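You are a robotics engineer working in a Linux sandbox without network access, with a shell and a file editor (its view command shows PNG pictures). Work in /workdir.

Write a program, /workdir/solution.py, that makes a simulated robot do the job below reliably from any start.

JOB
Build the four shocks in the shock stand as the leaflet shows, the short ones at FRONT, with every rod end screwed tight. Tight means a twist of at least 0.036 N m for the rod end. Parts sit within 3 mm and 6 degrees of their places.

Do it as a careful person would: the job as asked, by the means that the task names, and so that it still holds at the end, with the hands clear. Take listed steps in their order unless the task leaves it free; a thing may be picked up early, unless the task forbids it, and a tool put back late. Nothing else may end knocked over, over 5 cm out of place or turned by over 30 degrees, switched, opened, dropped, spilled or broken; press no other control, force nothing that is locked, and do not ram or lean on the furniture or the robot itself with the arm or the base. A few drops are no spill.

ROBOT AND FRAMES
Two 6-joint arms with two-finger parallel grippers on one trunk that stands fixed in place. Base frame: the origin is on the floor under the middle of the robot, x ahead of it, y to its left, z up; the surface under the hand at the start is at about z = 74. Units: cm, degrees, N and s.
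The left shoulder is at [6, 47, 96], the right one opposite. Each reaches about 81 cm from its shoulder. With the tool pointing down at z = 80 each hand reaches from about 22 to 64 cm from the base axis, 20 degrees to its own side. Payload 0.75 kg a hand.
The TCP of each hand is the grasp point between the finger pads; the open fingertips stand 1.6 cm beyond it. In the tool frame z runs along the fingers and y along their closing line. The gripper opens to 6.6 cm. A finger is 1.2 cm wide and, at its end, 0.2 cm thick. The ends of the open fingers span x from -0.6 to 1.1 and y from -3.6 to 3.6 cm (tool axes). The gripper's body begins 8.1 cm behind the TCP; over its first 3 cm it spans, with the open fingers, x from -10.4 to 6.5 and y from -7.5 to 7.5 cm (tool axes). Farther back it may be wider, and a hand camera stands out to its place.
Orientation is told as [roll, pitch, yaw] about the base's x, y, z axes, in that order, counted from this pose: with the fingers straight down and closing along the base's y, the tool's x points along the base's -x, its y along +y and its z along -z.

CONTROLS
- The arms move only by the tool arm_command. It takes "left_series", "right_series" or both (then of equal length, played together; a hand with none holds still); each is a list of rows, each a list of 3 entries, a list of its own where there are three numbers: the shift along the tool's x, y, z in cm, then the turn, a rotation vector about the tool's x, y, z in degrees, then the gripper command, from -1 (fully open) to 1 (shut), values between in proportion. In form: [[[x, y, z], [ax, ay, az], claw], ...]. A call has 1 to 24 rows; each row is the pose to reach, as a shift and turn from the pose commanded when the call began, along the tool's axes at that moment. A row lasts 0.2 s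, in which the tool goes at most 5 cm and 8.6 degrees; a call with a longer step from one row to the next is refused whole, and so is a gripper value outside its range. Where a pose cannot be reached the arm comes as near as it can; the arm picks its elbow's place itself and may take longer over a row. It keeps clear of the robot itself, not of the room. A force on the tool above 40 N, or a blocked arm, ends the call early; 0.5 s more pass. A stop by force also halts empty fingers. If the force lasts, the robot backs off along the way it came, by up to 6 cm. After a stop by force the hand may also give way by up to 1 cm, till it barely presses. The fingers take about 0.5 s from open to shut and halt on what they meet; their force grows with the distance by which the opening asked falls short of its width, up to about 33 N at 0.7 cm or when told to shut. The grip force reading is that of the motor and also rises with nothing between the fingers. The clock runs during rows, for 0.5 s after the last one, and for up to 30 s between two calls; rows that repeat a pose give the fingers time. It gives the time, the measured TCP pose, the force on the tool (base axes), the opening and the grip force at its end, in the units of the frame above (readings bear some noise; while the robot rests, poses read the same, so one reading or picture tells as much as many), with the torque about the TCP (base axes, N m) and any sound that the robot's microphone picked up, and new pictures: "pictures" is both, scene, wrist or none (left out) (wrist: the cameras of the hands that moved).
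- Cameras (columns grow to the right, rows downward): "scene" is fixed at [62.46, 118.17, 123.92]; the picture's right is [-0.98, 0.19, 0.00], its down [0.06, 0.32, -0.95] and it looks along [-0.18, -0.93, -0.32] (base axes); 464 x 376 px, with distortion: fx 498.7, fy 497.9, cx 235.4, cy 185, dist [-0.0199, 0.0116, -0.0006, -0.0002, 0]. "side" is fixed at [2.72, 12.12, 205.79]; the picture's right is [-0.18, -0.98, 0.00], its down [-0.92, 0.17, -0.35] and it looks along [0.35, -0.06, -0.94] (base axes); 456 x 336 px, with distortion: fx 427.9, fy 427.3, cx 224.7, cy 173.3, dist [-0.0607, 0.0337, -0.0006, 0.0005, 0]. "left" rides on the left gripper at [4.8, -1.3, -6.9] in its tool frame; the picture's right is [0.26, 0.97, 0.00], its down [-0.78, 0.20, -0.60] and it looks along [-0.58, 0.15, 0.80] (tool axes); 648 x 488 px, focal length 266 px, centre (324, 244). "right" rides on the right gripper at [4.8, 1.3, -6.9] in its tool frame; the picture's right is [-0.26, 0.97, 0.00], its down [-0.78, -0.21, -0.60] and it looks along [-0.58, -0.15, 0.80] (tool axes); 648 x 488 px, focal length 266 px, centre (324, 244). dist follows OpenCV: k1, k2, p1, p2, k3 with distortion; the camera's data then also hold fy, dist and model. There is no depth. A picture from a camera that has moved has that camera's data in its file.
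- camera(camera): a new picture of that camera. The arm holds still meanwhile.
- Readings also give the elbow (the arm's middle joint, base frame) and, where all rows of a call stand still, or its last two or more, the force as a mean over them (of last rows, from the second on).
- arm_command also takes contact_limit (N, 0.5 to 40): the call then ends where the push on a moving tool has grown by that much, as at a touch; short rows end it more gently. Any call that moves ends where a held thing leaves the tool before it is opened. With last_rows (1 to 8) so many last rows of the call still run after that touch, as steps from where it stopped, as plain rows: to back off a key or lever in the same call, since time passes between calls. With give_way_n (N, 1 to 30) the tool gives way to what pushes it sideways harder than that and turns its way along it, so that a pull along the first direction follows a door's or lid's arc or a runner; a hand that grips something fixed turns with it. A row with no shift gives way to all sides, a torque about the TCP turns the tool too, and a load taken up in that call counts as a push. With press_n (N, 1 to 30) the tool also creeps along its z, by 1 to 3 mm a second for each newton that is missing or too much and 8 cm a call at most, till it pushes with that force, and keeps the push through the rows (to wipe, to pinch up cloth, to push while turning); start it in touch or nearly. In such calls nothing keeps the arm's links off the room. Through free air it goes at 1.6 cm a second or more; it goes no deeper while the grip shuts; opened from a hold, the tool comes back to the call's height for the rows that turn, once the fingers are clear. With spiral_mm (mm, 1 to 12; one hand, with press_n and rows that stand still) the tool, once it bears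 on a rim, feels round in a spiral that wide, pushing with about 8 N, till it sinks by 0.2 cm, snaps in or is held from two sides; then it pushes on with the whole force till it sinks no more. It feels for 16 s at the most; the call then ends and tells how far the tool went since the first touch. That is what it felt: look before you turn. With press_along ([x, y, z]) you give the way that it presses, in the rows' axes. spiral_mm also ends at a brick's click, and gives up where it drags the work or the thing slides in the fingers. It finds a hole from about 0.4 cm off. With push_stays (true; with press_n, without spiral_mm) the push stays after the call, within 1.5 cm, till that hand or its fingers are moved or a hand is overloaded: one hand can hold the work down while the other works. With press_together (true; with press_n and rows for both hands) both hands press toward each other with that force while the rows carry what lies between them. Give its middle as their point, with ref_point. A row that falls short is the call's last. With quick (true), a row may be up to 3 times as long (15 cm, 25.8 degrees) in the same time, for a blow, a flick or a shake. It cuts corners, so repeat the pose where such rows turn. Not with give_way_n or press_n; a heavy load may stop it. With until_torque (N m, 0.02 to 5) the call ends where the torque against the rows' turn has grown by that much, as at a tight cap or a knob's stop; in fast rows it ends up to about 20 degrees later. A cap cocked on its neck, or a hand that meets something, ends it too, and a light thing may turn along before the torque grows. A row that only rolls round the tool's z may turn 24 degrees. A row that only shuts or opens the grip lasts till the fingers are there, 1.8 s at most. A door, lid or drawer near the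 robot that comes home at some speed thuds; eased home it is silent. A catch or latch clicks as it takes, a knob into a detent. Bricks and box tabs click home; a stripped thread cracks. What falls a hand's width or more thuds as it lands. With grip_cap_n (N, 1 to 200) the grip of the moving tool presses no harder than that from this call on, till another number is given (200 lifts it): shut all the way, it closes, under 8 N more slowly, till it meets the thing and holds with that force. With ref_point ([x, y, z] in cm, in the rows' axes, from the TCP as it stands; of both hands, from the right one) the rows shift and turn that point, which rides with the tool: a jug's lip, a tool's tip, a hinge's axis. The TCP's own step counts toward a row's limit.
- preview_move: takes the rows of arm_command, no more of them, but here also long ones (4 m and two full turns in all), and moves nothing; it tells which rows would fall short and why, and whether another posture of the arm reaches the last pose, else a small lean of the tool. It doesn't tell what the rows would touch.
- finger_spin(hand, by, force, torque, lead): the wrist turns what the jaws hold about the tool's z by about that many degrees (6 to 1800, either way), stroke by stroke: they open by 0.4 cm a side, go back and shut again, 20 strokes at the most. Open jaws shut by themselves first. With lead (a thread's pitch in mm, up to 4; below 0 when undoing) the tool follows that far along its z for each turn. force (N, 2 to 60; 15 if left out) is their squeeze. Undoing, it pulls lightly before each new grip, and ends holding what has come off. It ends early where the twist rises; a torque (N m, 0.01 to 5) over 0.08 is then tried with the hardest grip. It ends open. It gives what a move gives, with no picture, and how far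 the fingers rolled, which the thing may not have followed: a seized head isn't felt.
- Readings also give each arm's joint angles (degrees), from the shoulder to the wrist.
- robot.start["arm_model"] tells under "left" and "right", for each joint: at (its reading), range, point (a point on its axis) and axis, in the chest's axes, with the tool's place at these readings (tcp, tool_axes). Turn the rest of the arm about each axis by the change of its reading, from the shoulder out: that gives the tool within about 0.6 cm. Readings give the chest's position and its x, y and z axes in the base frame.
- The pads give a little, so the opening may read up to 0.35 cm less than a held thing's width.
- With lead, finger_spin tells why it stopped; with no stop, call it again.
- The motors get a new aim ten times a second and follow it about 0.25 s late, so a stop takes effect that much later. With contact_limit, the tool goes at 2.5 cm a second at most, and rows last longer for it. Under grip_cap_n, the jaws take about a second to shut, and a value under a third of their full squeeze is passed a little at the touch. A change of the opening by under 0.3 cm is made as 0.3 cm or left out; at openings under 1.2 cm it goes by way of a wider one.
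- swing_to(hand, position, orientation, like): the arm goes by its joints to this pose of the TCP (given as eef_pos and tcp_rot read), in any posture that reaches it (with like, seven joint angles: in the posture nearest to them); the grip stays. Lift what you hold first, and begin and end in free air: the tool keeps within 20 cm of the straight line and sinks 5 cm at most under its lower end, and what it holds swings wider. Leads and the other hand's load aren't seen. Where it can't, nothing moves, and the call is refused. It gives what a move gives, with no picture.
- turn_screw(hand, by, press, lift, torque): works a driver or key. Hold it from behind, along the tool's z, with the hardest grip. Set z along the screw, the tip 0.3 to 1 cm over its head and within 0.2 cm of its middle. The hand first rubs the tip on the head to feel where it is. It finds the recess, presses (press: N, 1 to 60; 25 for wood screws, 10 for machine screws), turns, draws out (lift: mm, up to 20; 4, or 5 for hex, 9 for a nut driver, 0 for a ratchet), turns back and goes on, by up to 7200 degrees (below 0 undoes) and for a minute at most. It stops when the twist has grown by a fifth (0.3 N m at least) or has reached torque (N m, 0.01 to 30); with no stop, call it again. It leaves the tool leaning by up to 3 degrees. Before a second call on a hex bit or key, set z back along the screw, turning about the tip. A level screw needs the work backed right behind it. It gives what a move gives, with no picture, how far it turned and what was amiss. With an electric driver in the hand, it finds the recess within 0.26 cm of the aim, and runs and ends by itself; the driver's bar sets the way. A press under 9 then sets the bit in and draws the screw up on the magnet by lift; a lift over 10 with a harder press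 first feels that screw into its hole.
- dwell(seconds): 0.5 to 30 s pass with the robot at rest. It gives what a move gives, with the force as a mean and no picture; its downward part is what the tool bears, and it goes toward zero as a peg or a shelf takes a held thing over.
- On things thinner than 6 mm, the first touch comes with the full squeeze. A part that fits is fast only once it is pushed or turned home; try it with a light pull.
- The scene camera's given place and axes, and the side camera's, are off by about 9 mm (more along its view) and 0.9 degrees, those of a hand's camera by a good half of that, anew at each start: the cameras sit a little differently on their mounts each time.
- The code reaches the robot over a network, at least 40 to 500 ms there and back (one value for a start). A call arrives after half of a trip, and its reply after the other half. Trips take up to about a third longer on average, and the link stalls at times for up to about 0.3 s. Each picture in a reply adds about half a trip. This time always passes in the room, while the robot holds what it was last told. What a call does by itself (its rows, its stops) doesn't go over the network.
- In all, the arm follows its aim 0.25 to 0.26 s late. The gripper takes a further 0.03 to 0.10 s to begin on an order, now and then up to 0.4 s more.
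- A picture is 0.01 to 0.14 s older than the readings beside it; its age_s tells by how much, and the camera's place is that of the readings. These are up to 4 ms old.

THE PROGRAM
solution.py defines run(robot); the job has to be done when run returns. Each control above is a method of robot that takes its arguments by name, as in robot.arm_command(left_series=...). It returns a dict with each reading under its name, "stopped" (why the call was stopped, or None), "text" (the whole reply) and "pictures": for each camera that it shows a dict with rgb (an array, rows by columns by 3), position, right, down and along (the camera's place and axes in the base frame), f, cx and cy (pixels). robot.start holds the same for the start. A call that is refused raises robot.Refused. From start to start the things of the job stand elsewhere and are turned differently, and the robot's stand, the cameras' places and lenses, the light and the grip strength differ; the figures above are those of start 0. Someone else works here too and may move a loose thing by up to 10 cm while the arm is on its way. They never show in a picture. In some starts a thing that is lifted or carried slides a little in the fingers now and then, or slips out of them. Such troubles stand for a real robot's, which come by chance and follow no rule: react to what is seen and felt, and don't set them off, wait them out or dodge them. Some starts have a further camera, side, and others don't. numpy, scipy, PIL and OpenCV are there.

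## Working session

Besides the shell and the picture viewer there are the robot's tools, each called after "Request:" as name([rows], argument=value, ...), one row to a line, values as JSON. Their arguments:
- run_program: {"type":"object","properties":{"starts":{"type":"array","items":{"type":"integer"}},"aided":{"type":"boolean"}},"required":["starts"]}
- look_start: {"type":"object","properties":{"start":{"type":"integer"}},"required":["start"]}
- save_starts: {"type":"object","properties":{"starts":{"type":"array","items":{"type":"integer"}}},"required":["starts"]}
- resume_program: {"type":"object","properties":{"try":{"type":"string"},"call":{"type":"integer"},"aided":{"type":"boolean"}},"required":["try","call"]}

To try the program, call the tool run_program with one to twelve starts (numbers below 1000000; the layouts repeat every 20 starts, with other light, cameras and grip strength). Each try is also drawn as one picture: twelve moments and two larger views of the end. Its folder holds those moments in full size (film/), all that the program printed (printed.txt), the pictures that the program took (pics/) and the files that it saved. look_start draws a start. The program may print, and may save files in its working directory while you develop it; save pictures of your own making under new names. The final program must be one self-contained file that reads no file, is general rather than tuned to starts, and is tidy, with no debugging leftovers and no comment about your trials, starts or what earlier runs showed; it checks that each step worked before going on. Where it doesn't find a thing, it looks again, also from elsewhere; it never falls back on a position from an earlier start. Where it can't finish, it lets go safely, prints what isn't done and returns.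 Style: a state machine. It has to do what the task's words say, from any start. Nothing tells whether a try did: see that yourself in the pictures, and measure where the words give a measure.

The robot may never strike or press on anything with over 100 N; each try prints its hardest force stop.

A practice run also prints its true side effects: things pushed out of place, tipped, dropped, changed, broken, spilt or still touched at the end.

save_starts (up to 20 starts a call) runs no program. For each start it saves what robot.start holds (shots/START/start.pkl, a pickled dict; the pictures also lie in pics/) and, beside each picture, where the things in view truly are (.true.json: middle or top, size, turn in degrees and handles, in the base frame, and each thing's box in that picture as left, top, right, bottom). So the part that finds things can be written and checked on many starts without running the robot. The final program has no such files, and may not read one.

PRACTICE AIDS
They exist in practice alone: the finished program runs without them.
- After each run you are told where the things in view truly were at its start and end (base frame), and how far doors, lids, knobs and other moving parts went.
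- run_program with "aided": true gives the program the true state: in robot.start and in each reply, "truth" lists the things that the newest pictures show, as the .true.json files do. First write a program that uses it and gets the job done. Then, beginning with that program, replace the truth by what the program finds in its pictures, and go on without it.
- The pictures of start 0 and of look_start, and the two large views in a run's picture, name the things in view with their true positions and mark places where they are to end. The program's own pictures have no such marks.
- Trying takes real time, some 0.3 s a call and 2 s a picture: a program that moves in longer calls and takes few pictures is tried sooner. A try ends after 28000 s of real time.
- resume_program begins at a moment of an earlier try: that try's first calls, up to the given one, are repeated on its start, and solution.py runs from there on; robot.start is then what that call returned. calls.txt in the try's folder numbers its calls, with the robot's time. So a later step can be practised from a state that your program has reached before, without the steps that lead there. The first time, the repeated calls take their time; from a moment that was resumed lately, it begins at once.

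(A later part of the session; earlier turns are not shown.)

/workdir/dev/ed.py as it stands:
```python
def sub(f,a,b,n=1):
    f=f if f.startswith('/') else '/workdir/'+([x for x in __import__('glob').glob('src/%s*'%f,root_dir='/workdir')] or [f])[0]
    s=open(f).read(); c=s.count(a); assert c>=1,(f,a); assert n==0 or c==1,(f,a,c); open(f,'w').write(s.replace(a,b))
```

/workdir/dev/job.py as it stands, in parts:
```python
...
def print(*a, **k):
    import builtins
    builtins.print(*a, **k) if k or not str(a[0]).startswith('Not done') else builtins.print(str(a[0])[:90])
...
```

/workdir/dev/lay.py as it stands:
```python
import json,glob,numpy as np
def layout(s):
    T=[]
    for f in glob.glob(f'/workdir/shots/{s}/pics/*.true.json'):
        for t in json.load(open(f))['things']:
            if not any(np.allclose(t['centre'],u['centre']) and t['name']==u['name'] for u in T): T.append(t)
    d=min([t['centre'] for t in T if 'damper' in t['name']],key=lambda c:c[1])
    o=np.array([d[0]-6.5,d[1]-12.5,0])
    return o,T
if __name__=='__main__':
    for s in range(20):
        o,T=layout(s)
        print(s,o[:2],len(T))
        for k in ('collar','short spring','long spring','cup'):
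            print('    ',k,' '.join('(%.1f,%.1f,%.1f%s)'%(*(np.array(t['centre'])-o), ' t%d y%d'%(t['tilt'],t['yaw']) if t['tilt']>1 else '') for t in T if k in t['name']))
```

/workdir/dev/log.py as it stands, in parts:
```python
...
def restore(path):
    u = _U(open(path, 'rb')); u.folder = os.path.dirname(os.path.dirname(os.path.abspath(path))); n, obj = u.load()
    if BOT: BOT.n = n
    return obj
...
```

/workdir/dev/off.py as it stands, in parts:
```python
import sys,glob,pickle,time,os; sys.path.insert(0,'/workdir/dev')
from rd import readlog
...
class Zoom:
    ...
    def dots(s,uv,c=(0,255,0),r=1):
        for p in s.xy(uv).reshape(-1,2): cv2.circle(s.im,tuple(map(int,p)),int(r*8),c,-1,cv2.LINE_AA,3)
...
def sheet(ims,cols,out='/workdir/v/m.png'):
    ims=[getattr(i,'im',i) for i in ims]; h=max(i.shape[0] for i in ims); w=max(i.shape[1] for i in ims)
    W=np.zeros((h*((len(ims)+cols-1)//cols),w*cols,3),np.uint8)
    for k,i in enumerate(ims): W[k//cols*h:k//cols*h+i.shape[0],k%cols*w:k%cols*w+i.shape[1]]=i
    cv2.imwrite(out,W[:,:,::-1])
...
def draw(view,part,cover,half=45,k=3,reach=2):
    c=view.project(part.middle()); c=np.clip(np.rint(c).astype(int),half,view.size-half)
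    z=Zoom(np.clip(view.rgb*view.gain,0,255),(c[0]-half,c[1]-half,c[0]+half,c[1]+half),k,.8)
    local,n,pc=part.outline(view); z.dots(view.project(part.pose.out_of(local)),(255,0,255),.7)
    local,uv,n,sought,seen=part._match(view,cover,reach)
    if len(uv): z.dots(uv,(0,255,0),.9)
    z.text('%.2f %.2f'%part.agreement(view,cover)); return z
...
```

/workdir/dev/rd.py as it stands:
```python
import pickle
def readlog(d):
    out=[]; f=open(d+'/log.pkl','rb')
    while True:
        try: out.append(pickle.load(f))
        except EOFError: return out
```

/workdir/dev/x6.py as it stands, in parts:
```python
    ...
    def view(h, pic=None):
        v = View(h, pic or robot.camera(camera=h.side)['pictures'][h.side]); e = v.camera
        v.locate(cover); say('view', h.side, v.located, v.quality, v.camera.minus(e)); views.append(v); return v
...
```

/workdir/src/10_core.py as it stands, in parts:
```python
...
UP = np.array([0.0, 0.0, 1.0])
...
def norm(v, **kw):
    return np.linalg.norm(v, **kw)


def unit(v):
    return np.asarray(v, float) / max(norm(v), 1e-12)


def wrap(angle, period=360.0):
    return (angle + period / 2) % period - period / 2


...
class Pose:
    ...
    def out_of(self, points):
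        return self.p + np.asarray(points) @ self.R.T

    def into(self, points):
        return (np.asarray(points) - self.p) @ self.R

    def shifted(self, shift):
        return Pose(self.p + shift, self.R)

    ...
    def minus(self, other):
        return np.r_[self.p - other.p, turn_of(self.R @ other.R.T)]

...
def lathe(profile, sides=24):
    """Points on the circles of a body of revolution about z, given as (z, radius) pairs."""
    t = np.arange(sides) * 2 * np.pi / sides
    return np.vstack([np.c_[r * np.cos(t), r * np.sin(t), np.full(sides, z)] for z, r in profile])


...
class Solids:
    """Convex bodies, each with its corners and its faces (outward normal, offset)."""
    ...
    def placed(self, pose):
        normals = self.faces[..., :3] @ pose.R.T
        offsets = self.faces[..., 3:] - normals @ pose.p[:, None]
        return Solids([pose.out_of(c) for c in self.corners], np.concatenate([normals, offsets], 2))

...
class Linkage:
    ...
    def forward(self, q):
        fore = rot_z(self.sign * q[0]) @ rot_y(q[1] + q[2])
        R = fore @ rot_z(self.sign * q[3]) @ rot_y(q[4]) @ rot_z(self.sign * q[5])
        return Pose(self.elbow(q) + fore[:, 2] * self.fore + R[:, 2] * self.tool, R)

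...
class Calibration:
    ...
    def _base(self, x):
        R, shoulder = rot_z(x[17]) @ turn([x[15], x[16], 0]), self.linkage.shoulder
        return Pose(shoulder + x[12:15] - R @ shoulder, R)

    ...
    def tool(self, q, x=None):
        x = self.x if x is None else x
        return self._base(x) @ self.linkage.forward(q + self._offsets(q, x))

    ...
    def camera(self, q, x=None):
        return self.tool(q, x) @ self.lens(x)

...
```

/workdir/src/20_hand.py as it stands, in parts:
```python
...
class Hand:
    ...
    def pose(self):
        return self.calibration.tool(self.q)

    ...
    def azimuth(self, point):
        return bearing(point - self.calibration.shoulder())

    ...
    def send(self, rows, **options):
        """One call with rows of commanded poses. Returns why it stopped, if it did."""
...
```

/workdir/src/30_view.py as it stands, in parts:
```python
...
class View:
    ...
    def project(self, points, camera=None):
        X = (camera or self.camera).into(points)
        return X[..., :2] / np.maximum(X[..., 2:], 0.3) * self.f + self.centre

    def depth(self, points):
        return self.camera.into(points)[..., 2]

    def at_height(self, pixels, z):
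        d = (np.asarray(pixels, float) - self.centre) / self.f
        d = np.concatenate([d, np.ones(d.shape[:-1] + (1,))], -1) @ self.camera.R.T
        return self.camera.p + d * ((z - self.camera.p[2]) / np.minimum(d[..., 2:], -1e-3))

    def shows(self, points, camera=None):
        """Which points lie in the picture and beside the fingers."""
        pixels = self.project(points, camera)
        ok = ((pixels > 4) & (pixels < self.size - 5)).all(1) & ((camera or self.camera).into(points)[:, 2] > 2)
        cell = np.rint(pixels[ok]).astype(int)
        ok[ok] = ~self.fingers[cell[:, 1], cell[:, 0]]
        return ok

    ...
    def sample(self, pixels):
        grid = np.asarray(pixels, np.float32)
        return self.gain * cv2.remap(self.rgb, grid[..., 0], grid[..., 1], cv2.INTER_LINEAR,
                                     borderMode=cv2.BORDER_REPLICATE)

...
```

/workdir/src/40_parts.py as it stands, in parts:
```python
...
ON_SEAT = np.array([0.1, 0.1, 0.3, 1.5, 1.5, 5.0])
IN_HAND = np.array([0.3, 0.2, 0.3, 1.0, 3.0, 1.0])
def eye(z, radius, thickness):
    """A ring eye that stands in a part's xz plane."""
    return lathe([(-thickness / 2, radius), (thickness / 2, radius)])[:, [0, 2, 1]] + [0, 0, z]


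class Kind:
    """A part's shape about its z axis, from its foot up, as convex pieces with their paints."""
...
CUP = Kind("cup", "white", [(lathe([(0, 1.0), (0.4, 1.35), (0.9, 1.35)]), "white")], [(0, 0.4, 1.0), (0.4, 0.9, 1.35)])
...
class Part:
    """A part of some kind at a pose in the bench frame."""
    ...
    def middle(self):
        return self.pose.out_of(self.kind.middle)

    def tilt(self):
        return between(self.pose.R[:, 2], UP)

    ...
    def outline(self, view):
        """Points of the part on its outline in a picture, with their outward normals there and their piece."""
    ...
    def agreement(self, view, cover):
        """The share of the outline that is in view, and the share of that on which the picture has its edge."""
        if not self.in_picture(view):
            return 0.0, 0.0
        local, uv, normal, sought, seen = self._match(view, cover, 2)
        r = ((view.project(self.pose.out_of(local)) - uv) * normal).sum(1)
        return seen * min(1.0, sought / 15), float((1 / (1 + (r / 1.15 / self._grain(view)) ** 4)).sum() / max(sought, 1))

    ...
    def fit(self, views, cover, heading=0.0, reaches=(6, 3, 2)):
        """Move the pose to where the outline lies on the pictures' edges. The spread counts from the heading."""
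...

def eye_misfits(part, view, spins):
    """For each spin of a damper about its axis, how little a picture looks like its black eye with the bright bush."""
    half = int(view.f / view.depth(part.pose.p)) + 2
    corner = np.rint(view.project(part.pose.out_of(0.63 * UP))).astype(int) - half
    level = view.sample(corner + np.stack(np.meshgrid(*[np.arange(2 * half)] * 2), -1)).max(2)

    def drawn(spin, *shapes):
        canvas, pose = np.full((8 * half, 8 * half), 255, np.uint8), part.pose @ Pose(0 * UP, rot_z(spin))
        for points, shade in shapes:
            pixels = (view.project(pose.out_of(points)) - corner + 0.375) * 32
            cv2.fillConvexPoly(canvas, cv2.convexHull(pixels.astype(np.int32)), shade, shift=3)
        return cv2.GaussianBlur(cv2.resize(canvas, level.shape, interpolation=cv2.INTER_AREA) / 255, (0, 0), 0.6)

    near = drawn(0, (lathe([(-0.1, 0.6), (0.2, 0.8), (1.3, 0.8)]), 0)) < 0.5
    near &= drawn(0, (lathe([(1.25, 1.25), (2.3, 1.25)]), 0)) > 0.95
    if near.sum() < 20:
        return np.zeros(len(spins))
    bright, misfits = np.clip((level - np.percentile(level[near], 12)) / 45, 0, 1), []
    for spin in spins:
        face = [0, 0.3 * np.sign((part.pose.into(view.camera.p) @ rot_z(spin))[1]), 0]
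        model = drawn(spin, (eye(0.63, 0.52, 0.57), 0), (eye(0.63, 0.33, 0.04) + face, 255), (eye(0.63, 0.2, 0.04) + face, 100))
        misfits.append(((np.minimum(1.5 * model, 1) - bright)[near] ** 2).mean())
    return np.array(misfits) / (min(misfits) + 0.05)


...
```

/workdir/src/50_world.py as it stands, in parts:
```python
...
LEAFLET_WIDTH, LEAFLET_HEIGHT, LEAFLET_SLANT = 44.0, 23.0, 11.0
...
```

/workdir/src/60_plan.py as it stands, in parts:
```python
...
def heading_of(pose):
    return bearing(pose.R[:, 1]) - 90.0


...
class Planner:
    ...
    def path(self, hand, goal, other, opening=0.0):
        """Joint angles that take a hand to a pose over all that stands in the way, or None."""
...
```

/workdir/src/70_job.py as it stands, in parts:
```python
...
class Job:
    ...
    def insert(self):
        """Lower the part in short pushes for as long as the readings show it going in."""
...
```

View /workdir/v/m.png

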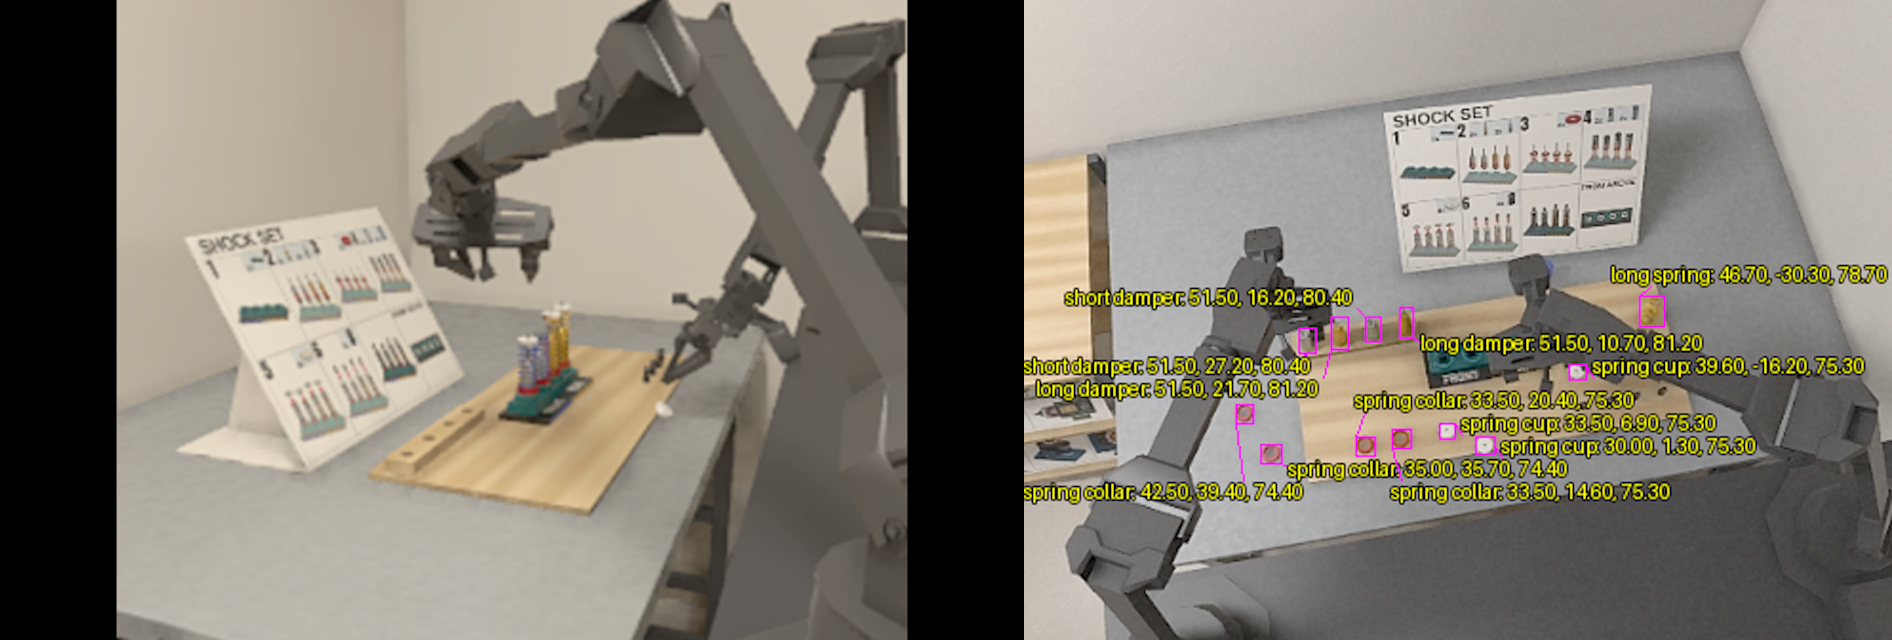

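```bash
cd /workdir && grep -h "examine False" runs/01[23]_*/log.txt | cut -c1-200; grep -B22 "did not stay" runs/013_start10/log.txt | grep -v "move\|==" | cut -c1-220; grep -A1 "did not stay" runs/013_start10/log.txt | cut -c1-220; cat > /tmp/a.py <<'E'
import sys,re; sys.path.insert(0,'/workdir/dev')
from off import *
ims=[]
for f in sorted(glob.glob('/workdir/runs/01[23]_*/log.txt')):
    d=os.path.dirname(f)
    for l in open(f):
        if 'examine False' in l:
            n=int(l[1:].split()[0]); part,views,cover=restore('%s/ck/%04d_examine.pkl'%(d,n)); z=draw(views[0],part,cover,50,3); cv2.putText(z.im,'%s %d'%(d[-9:],n),(3,290),0,.5,(255,255,0)); ims.append(z)
        if 'CHECK' in l and float(l.split('sup ')[1][:5])<.45:
            n=int(l[1:].split()[0]); part,views,cover=restore('%s/ck/%04d_check.pkl'%(d,n))
            for v in views: z=draw(v,part,cover,50,3); cv2.putText(z.im,'CHECK %s %d'%(d[-9:],n),(3,290),0,.5,(255,255,0)); ims.append(z)
print(len(ims)); sheet(ims,5)
E
python3 /tmp/a.py
```

```text
[179 335]    opening r 0.0 -> 2.77 32.8 
[182 343]    look r True 78 0.60 [ 0.02 -0.   -0.01 -0.03 -0.03 -0.03]
[184 348]    look l True 50 0.98 [ 0.    0.01 -0.01  0.03 -0.01  0.01]
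[184 348]    load True mid [-0.1  -7.36 89.75] yaw 18 tilt 2.1 slid [ 0.11  0.02 -0.16] agree [0.76 0.99 0.53 0.71] ['long damper [ 0.  -7.2 82. ] y-89.0 t0', 'spring collar [-0.1 -7.3 89.6] y-79.0 t0']
[186 352]    settled r [0.01 0.03 0.09] [-0.14 -0.13 -0.37]
[191 361]    opening r 3.9 -> 3.87 0.0 
[193 364]    look l True 54 0.96 [ 0.    0.01 -0.    0.03 -0.01  0.01]
[194 364]    look r True 82 0.59 [ 0.02 -0.   -0.   -0.01 -0.03 -0.02]
[194 364] SETBACK a collar did not stay in its place
[194 364] SETBACK a collar did not stay in its place
[194 364] CHECK collar [ 0.01  0.01 -0.04] tilt 0.0 sup 0.28 tries 0 ['long damper [ 0.  -7.1 82. ] y-90.0 t0', 'spring collar [ 0.  -7.1 78.7] y-79.0 t0']
2
```

View /workdir/v/m.png

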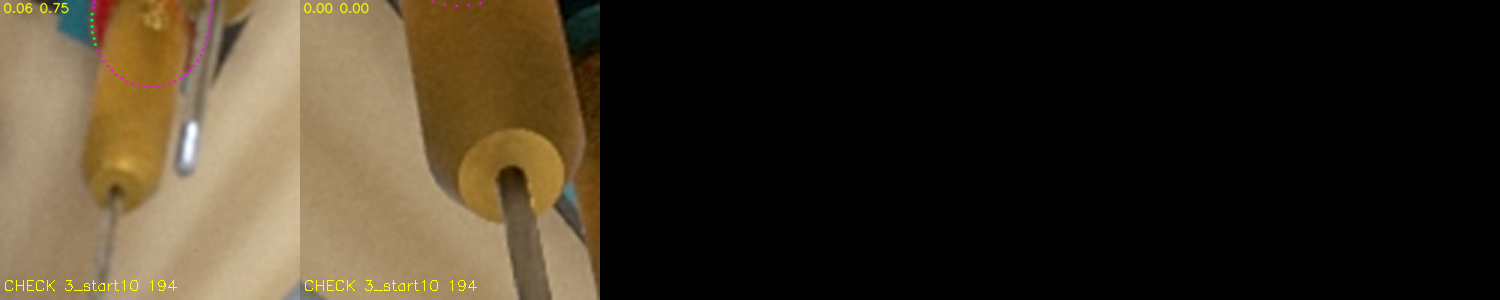

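```bash
cd /workdir && cat > /tmp/e.py <<'E'
import sys; sys.path.insert(0,'/workdir/dev')
from ed import sub
# grip
sub('60','pad[:, 0].max() - past)','section.max() - past)')
# trunk
sub('50','''LEAFLET_WIDTH, LEAFLET_HEIGHT''','''# The robot's own trunk, in the base frame.
TRUNK = Solids([np.array([[x, y, z] for x, z in ((-30, 70), (24, 70), (14, 97), (-30, 97)) for y in (-60, 60)], float)])
LEAFLET_WIDTH, LEAFLET_HEIGHT''')
sub('60','''        return self.world.cover(*but) + self.world.leaflet
''','''        return self.world.cover(*but) + self.world.leaflet + TRUNK.placed(self.hands[0].calibration.base())
''')
sub('10','''    def _base(self, x):
        R, shoulder''','''    def base(self, x=None):
        """The base frame within the bench frame."""
        x = self.x if x is None else x
        R, shoulder''')
sub('10','self._base(self.x)','self.base()',0)
sub('10','self._base(x)','self.base(x)',0)
# mishaps
sub('20','''        self.parked = False

    def take_reading''','''        self.parked, self.mishaps = False, []

    def take_reading''')
sub('20','''        if self.reply["stopped"]:
            self.aim, self.aim_known = self.linkage.forward(self.q), False
        return self.reply["stopped"]
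''','''        stopped = self.reply["stopped"] or ("it is out of reach" if "hand out of reach" in self.reply["text"] else None)
        if stopped:
            self.aim, self.aim_known = self.linkage.forward(self.q), False
        return stopped
''')
sub('20','''        for k in range(0, len(rows), 24):
            if self.send(rows[k:k + 24], **options):
                break
        return self.reply["stopped"]
''','''        calls = (self.send(rows[k:k + 24], **options) for k in range(0, len(rows), 24))
        return next((stopped for stopped in calls if stopped), None)
''')
sub('20','''        if stopped and "until_torque" not in options:
            raise''','''        if stopped and not options:
            self.mishaps.append(self.calibration.tool(last))
            raise''')
sub('60','''        """A cost of reaching the poses."""''','''        """A cost of reaching the poses; it is higher where something has gone wrong before."""''')
sub('60','''        return (8 - slack) / 4 + abs(wrap(heading_of(poses[0]) - hand.azimuth(poses[0].p))) / 60
''','''        mishaps = sum(norm(d[:3]) < 9 and norm(d[3:]) < 20 for d in (poses[0].minus(pose) for pose in hand.mishaps))
        return (8 - slack) / 4 + abs(wrap(heading_of(poses[0]) - hand.azimuth(poses[0].p))) / 60 + 2 * mishaps ** 2
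''')
# keep identity
sub('50','''                        self.loose = [part for part in self.loose if part not in rivals] + [best]
''','''                        same = next((part for part in rivals if part.kind is kind), best)
                        same.pose, same.spread, same.support = best.pose, best.spread, best.support
                        self.loose = [part for part in self.loose if part not in rivals] + [same]
''')
# cup's hole
sub('40','''    "black": lambda r, g, b: -np.minimum(np.maximum(np.maximum(r, g), b), 130) / 14,
''','''    "black": lambda r, g, b: -np.minimum(np.maximum(np.maximum(r, g), b), 130) / 14,
    "bore": lambda r, g, b: -b / 10,
''')
sub('40','''CUP = Kind("cup", "white", [(lathe([(0, 1.0), (0.4, 1.35), (0.9, 1.35)]), "white")], [(0, 0.4, 1.0), (0.4, 0.9, 1.35)])''',
'''CUP = Kind("cup", "white", [(lathe([(0, 1.0), (0.4, 1.35), (0.9, 1.35)]), "white"), (lathe([(0.9, 0.235)]), "bore")],
           [(0, 0.4, 1.0), (0.4, 0.9, 1.35)])''')
sub('40','''        found, hulls = [], []
        for n, (points, _) in enumerate(self.kind.pieces):
            if self.kind is CUP and self.tilt() < 15:
                # Of a level cup only the bright face has a sharp outline.
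                points = points[points[:, 2] > 0.8]
''','''        found, hulls = [], []
        for n, (points, _) in enumerate(self.kind.pieces):
''')
sub('40','''        outer = np.all([((uv @ N.T - d).max(1) > 1.0) | (e[:, 5] == n) for n, (N, d) in enumerate(hulls)], 0)
''','''        outer = np.all([((uv @ N.T - d).max(1) > 1.0) | (e[:, 5] == n) for n, (N, d) in enumerate(hulls)], 0)
        if self.kind is CUP:
            # The rim's side may be as bright as the face or as dull as the board, so its edges do not count.
            above = self.pose.into(view.camera.p)[2] > 2 * CUP.height
            outer = (e[:, 2] > 0.85) if above else (e[:, 5] == 0)
''')
E
python3 /tmp/e.py; cat > dev/t_cup.py <<'E'
import sys; sys.path.insert(0,'/workdir/dev')
from off import *
rng=np.random.default_rng(0); ims=[]
for f in sorted(glob.glob('/workdir/runs/01[34]_*/ck/*_%s.pkl'%sys.argv[1])):
    part,views,cover=restore(f)
    if part.kind is not CUP: continue
    sp={'load':IN_HAND,'examine':part.spread,'check':ON_SEAT}[sys.argv[1]]
    out=[]
    for k in range(5):
        p=Part(CUP,part.pose.shifted(rng.normal(0,.1,3)*(sp[:3]>.05)),sp); p.fit(views,cover,heading_of(views[0].camera)); out.append(p.middle()-part.middle())
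    print(f[18:40],np.mean(out,0),np.std(out,0),'tilt %.1f'%p.tilt(),np.array([p.agreement(v,cover) for v in views]).ravel())
    ims+=[draw(v,p,cover,55,2) for v in views]
sheet(ims[:40],8)
E
python3 dev/t_cup.py load
```

```text
start0/ck/0348_load.pk [-0.02 -0.11  0.07] [0.03 0.11 0.05] tilt 0.5 [0.74 0.01 0.44 0.66]
start0/ck/0368_load.pk [ 0.14 -0.07 -0.06] [0.03 0.02 0.04] tilt 0.3 [0.59 1.   0.51 0.03]
start0/ck/0389_load.pk [-0.11 -0.12  0.17] [0.09 0.06 0.12] tilt 1.4 [0.59 1.   0.55 0.22]
start0/ck/0408_load.pk [ 0.04 -0.16  0.07] [0.05 0.04 0.01] tilt 0.8 [0.7  0.61 0.47 0.79]
start0/ck/0417_load.pk [ 0.15 -0.12  0.07] [0.16 0.07 0.03] tilt 0.7 [0.7  0.66 0.44 0.72]
start2/ck/0347_load.pk [0.01 0.02 0.06] [0.02 0.   0.02] tilt 0.9 [0.62 0.87 0.13 0.96]
start2/ck/0369_load.pk [0.15 0.07 0.05] [0.1  0.03 0.12] tilt 3.5 [0.58 0.67 0.04 0.25]
start2/ck/0376_load.pk [ 0.03  0.09 -0.01] [0.04 0.1  0.03] tilt 3.3 [0.45 0.39 0.12 0.62]
start2/ck/0386_load.pk [-0.04  0.02  0.1 ] [0.11 0.17 0.02] tilt 1.9 [0.45 0.44 0.12 0.66]
start2/ck/0405_load.pk [ 0.09  0.05 -0.03] [0.03 0.   0.03] tilt 0.5 [0.64 0.98 0.14 0.92]
start5/ck/0332_load.pk [-0.09 -0.05  0.13] [0.01 0.01 0.02] tilt 2.6 [0.02 0.99 0.56 0.93]
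start5/ck/0350_load.pk [ 0.07 -0.06 -0.01] [0. 0. 0.] tilt 0.2 [0.72 0.6  0.44 0.83]
start5/ck/0356_load.pk [ 0.17 -0.06  0.13] [0.04 0.14 0.1 ] tilt 1.4 [0.72 0.56 0.43 0.8 ]
start5/ck/0366_load.pk [ 0.21 -0.12  0.06] [0.05 0.12 0.08] tilt 2.0 [0.72 0.5  0.43 0.76]
start5/ck/0373_load.pk [ 0.18 -0.03  0.  ] [0.06 0.17 0.11] tilt 1.2 [0.71 0.   0.42 0.85]
start5/ck/0381_load.pk [ 0.17 -0.12  0.05] [0.08 0.07 0.04] tilt 1.4 [0.71 0.45 0.46 0.84]
start5/ck/0385_load.pk [ 0.08 -0.02 -0.02] [0.05 0.03 0.01] tilt 2.8 [0.71 0.47 0.56 0.91]
start5/ck/0412_load.pk [-0.01 -0.03  0.01] [0.   0.   0.01] tilt 3.2 [0.75 1.   0.56 0.82]
```

View /workdir/v/m.png

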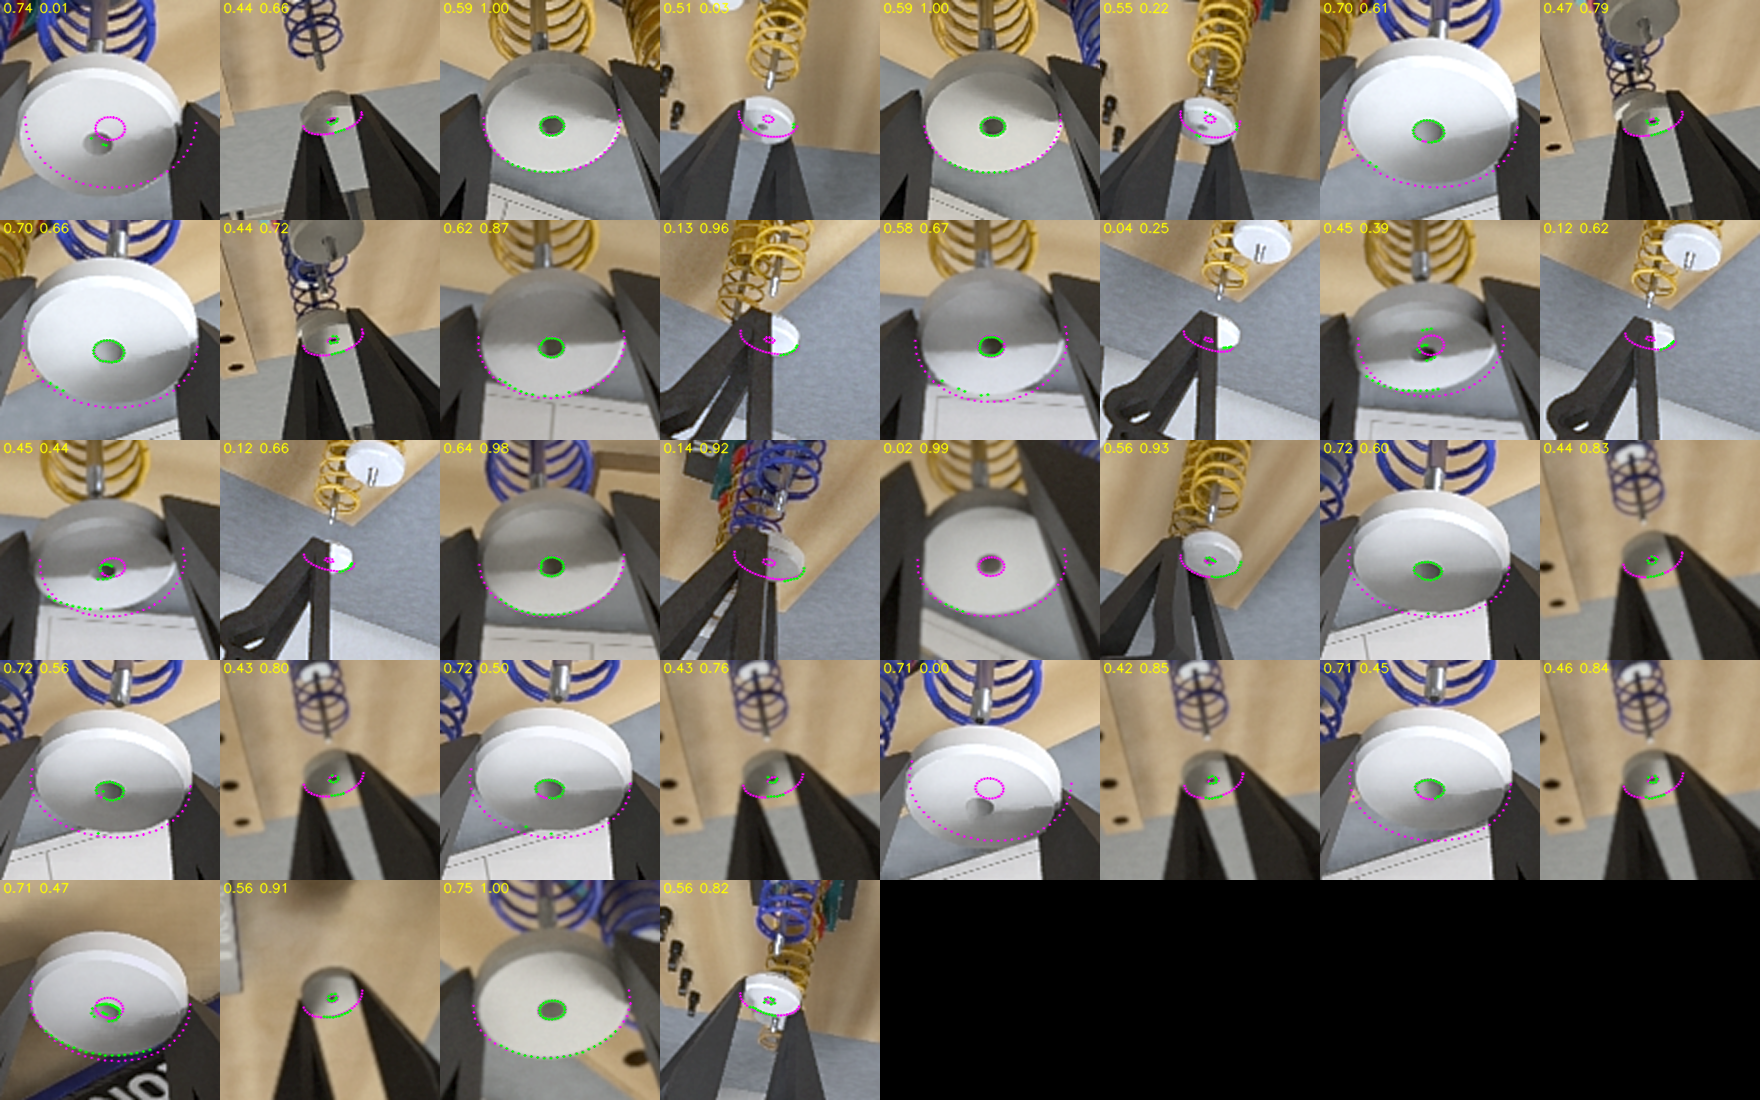

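```bash
cd /workdir && cat > /tmp/e.py <<'E'
import sys; sys.path.insert(0,'/workdir/dev')
from ed import sub
sub('40','''        if self.kind is CUP:
            # The rim's side may be as bright as the face or as dull as the board, so its edges do not count.
            above = self.pose.into(view.camera.p)[2] > 2 * CUP.height
            outer = (e[:, 2] > 0.85) if above else (e[:, 5] == 0)
''','')
sub('40','''        for n, (points, _) in enumerate(self.kind.pieces):
''','''        for n, (points, _) in enumerate(self.kind.pieces):
            if self.kind is CUP and self.tilt() < 15:
                # Of a level cup only the bright face has a sharp outline.
                points = points[points[:, 2] > 0.8]
''')
sub('40','''    "bore": lambda r, g, b: -b / 10,
''','')
sub('40','''CUP = Kind("cup", "white", [(lathe([(0, 1.0), (0.4, 1.35), (0.9, 1.35)]), "white"), (lathe([(0.9, 0.235)]), "bore")],
           [(0, 0.4, 1.0), (0.4, 0.9, 1.35)])''','''CUP = Kind("cup", "white", [(lathe([(0, 1.0), (0.4, 1.35), (0.9, 1.35)]), "white")], [(0, 0.4, 1.0), (0.4, 0.9, 1.35)])''')
sub('40','''def eye_misfits(''','''def find_bore(cup, view):
    """The pixel of the dark bore in the face of a cup that lies about where it is thought to, or None."""
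    middle, ring = cup.pose.out_of(CUP.height * UP), lathe([(CUP.height, 0.235)], 12)
    centre = view.project(middle)
    spokes = view.project(cup.pose.out_of(ring)) - centre
    reach = 0.5 * view.f / view.depth(middle)
    steps = np.arange(-reach, reach, 0.33)
    places = centre + np.stack(np.meshgrid(steps, steps), -1).reshape(-1, 1, 2)
    inner, outer = (np.log(view.sample(places + offsets).sum(2) + 10)
                    for offsets in (0.6 * spokes, spokes * (1.2 + 1.5 / norm(spokes, axis=1, keepdims=True))))
    contrast = np.minimum(outer - inner, 0.25).mean(1) + np.minimum(outer - inner, 0.25).min(1)
    best = places[contrast > contrast.max() - 0.03, 0]
    best = best[norm(best - places[contrast.argmax(), 0], axis=1) < norm(spokes, axis=1).max()].mean(0)
    return best if contrast.max() > 0.15 and view.shows(view.at_height(best, middle[2])[None])[0] else None


def eye_misfits(''')
E
python3 /tmp/e.py; cat > dev/t_cup.py <<'E'
import sys; sys.path.insert(0,'/workdir/dev')
from off import *
rng=np.random.default_rng(0); ims=[]; big=[]
for f in sorted(glob.glob('/workdir/runs/01[34]_*/ck/*_%s.pkl'%sys.argv[1])):
    part,views,cover=restore(f)
    if part.kind is not CUP: continue
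    bs=[find_bore(part,v) for v in views]
    for v,b in zip(views,bs):
        z=draw(v,part,cover,40,2)
        if b is not None: z.dots(b,(255,0,0),2)
        ims.append(z)
    if all(b is not None for b in bs) and len(bs)==2:
        A=np.zeros((3,3));g=np.zeros(3)
        for v,b in zip(views,bs):
            d=unit(v.at_height(b,0)-v.camera.p); M=np.eye(3)-np.outer(d,d); A+=M; g+=M@v.camera.p
        P=np.linalg.solve(A,g); print(f[18:40],P-part.pose.out_of(.9*UP),[v.project(P)-b for v,b in zip(views,bs)])
        v=views[0]; c=v.project(P).astype(int); z=Zoom(np.clip(v.rgb*v.gain,0,255),(c[0]-55,c[1]-55,c[0]+55,c[1]+45),5,.9)
        for dz,r,col in ((0,1.2,(255,0,0)),(-.13,1.35,(0,255,0)),(-.55,1.35,(0,0,255)),(0,.235,(255,0,0))): z.dots(v.project(P+lathe([(dz,r)],36)),col,1.3)
        big.append(z)
sheet(ims[:40],9); sheet(big[:6],3,'/workdir/v/n.png')
E
python3 dev/t_cup.py load; python3 -c "
import cv2,numpy as np
a=cv2.imread('/workdir/v/m.png');b=cv2.imread('/workdir/v/n.png');w=max(a.shape[1],b.shape[1])
cv2.imwrite('/workdir/v/m.png',np.vstack([np.pad(i,((0,0),(0,w-i.shape[1]),(0,0))) for i in (a,b)]))"
```

```text
start0/ck/0348_load.pk [-0.02 -0.12  0.07] [array([-0.47, -0.45]), array([-0.17,  0.16])]
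start0/ck/0368_load.pk [-0.1  -0.23  0.29] [array([-0.06,  0.05]), array([-0.02, -0.02])]
start0/ck/0389_load.pk [-0.15 -0.18  0.27] [array([-0.16,  0.14]), array([-0.07, -0.06])]
start0/ck/0408_load.pk [ 0.03 -0.1   0.06] [array([-0.4, -0.4]), array([-0.14,  0.14])]
start0/ck/0417_load.pk [ 0.22 -0.09  0.07] [array([-0.81, -0.79]), array([-0.29,  0.29])]
start5/ck/0350_load.pk [ 0.09 -0.01  0.  ] [array([0.2 , 0.18]), array([ 0.07, -0.08])]
start5/ck/0356_load.pk [ 0.17 -0.1   0.2 ] [array([-1.11, -1.  ]), array([-0.4 ,  0.43])]
start5/ck/0366_load.pk [ 0.24 -0.12  0.08] [array([-1.04, -0.93]), array([-0.38,  0.4 ])]
start5/ck/0373_load.pk [ 0.21 -0.1   0.08] [array([-1.18, -1.04]), array([-0.43,  0.44])]
start5/ck/0381_load.pk [ 0.23 -0.11  0.04] [array([-0.82, -0.73]), array([-0.3 ,  0.31])]
start5/ck/0385_load.pk [ 0.21 -0.14  0.01] [array([-1.05, -0.66]), array([-0.39,  0.29])]
start5/ck/0412_load.pk [-0.05 -0.08  0.08] [array([-0.06,  0.04]), array([-0.02, -0.02])]
```

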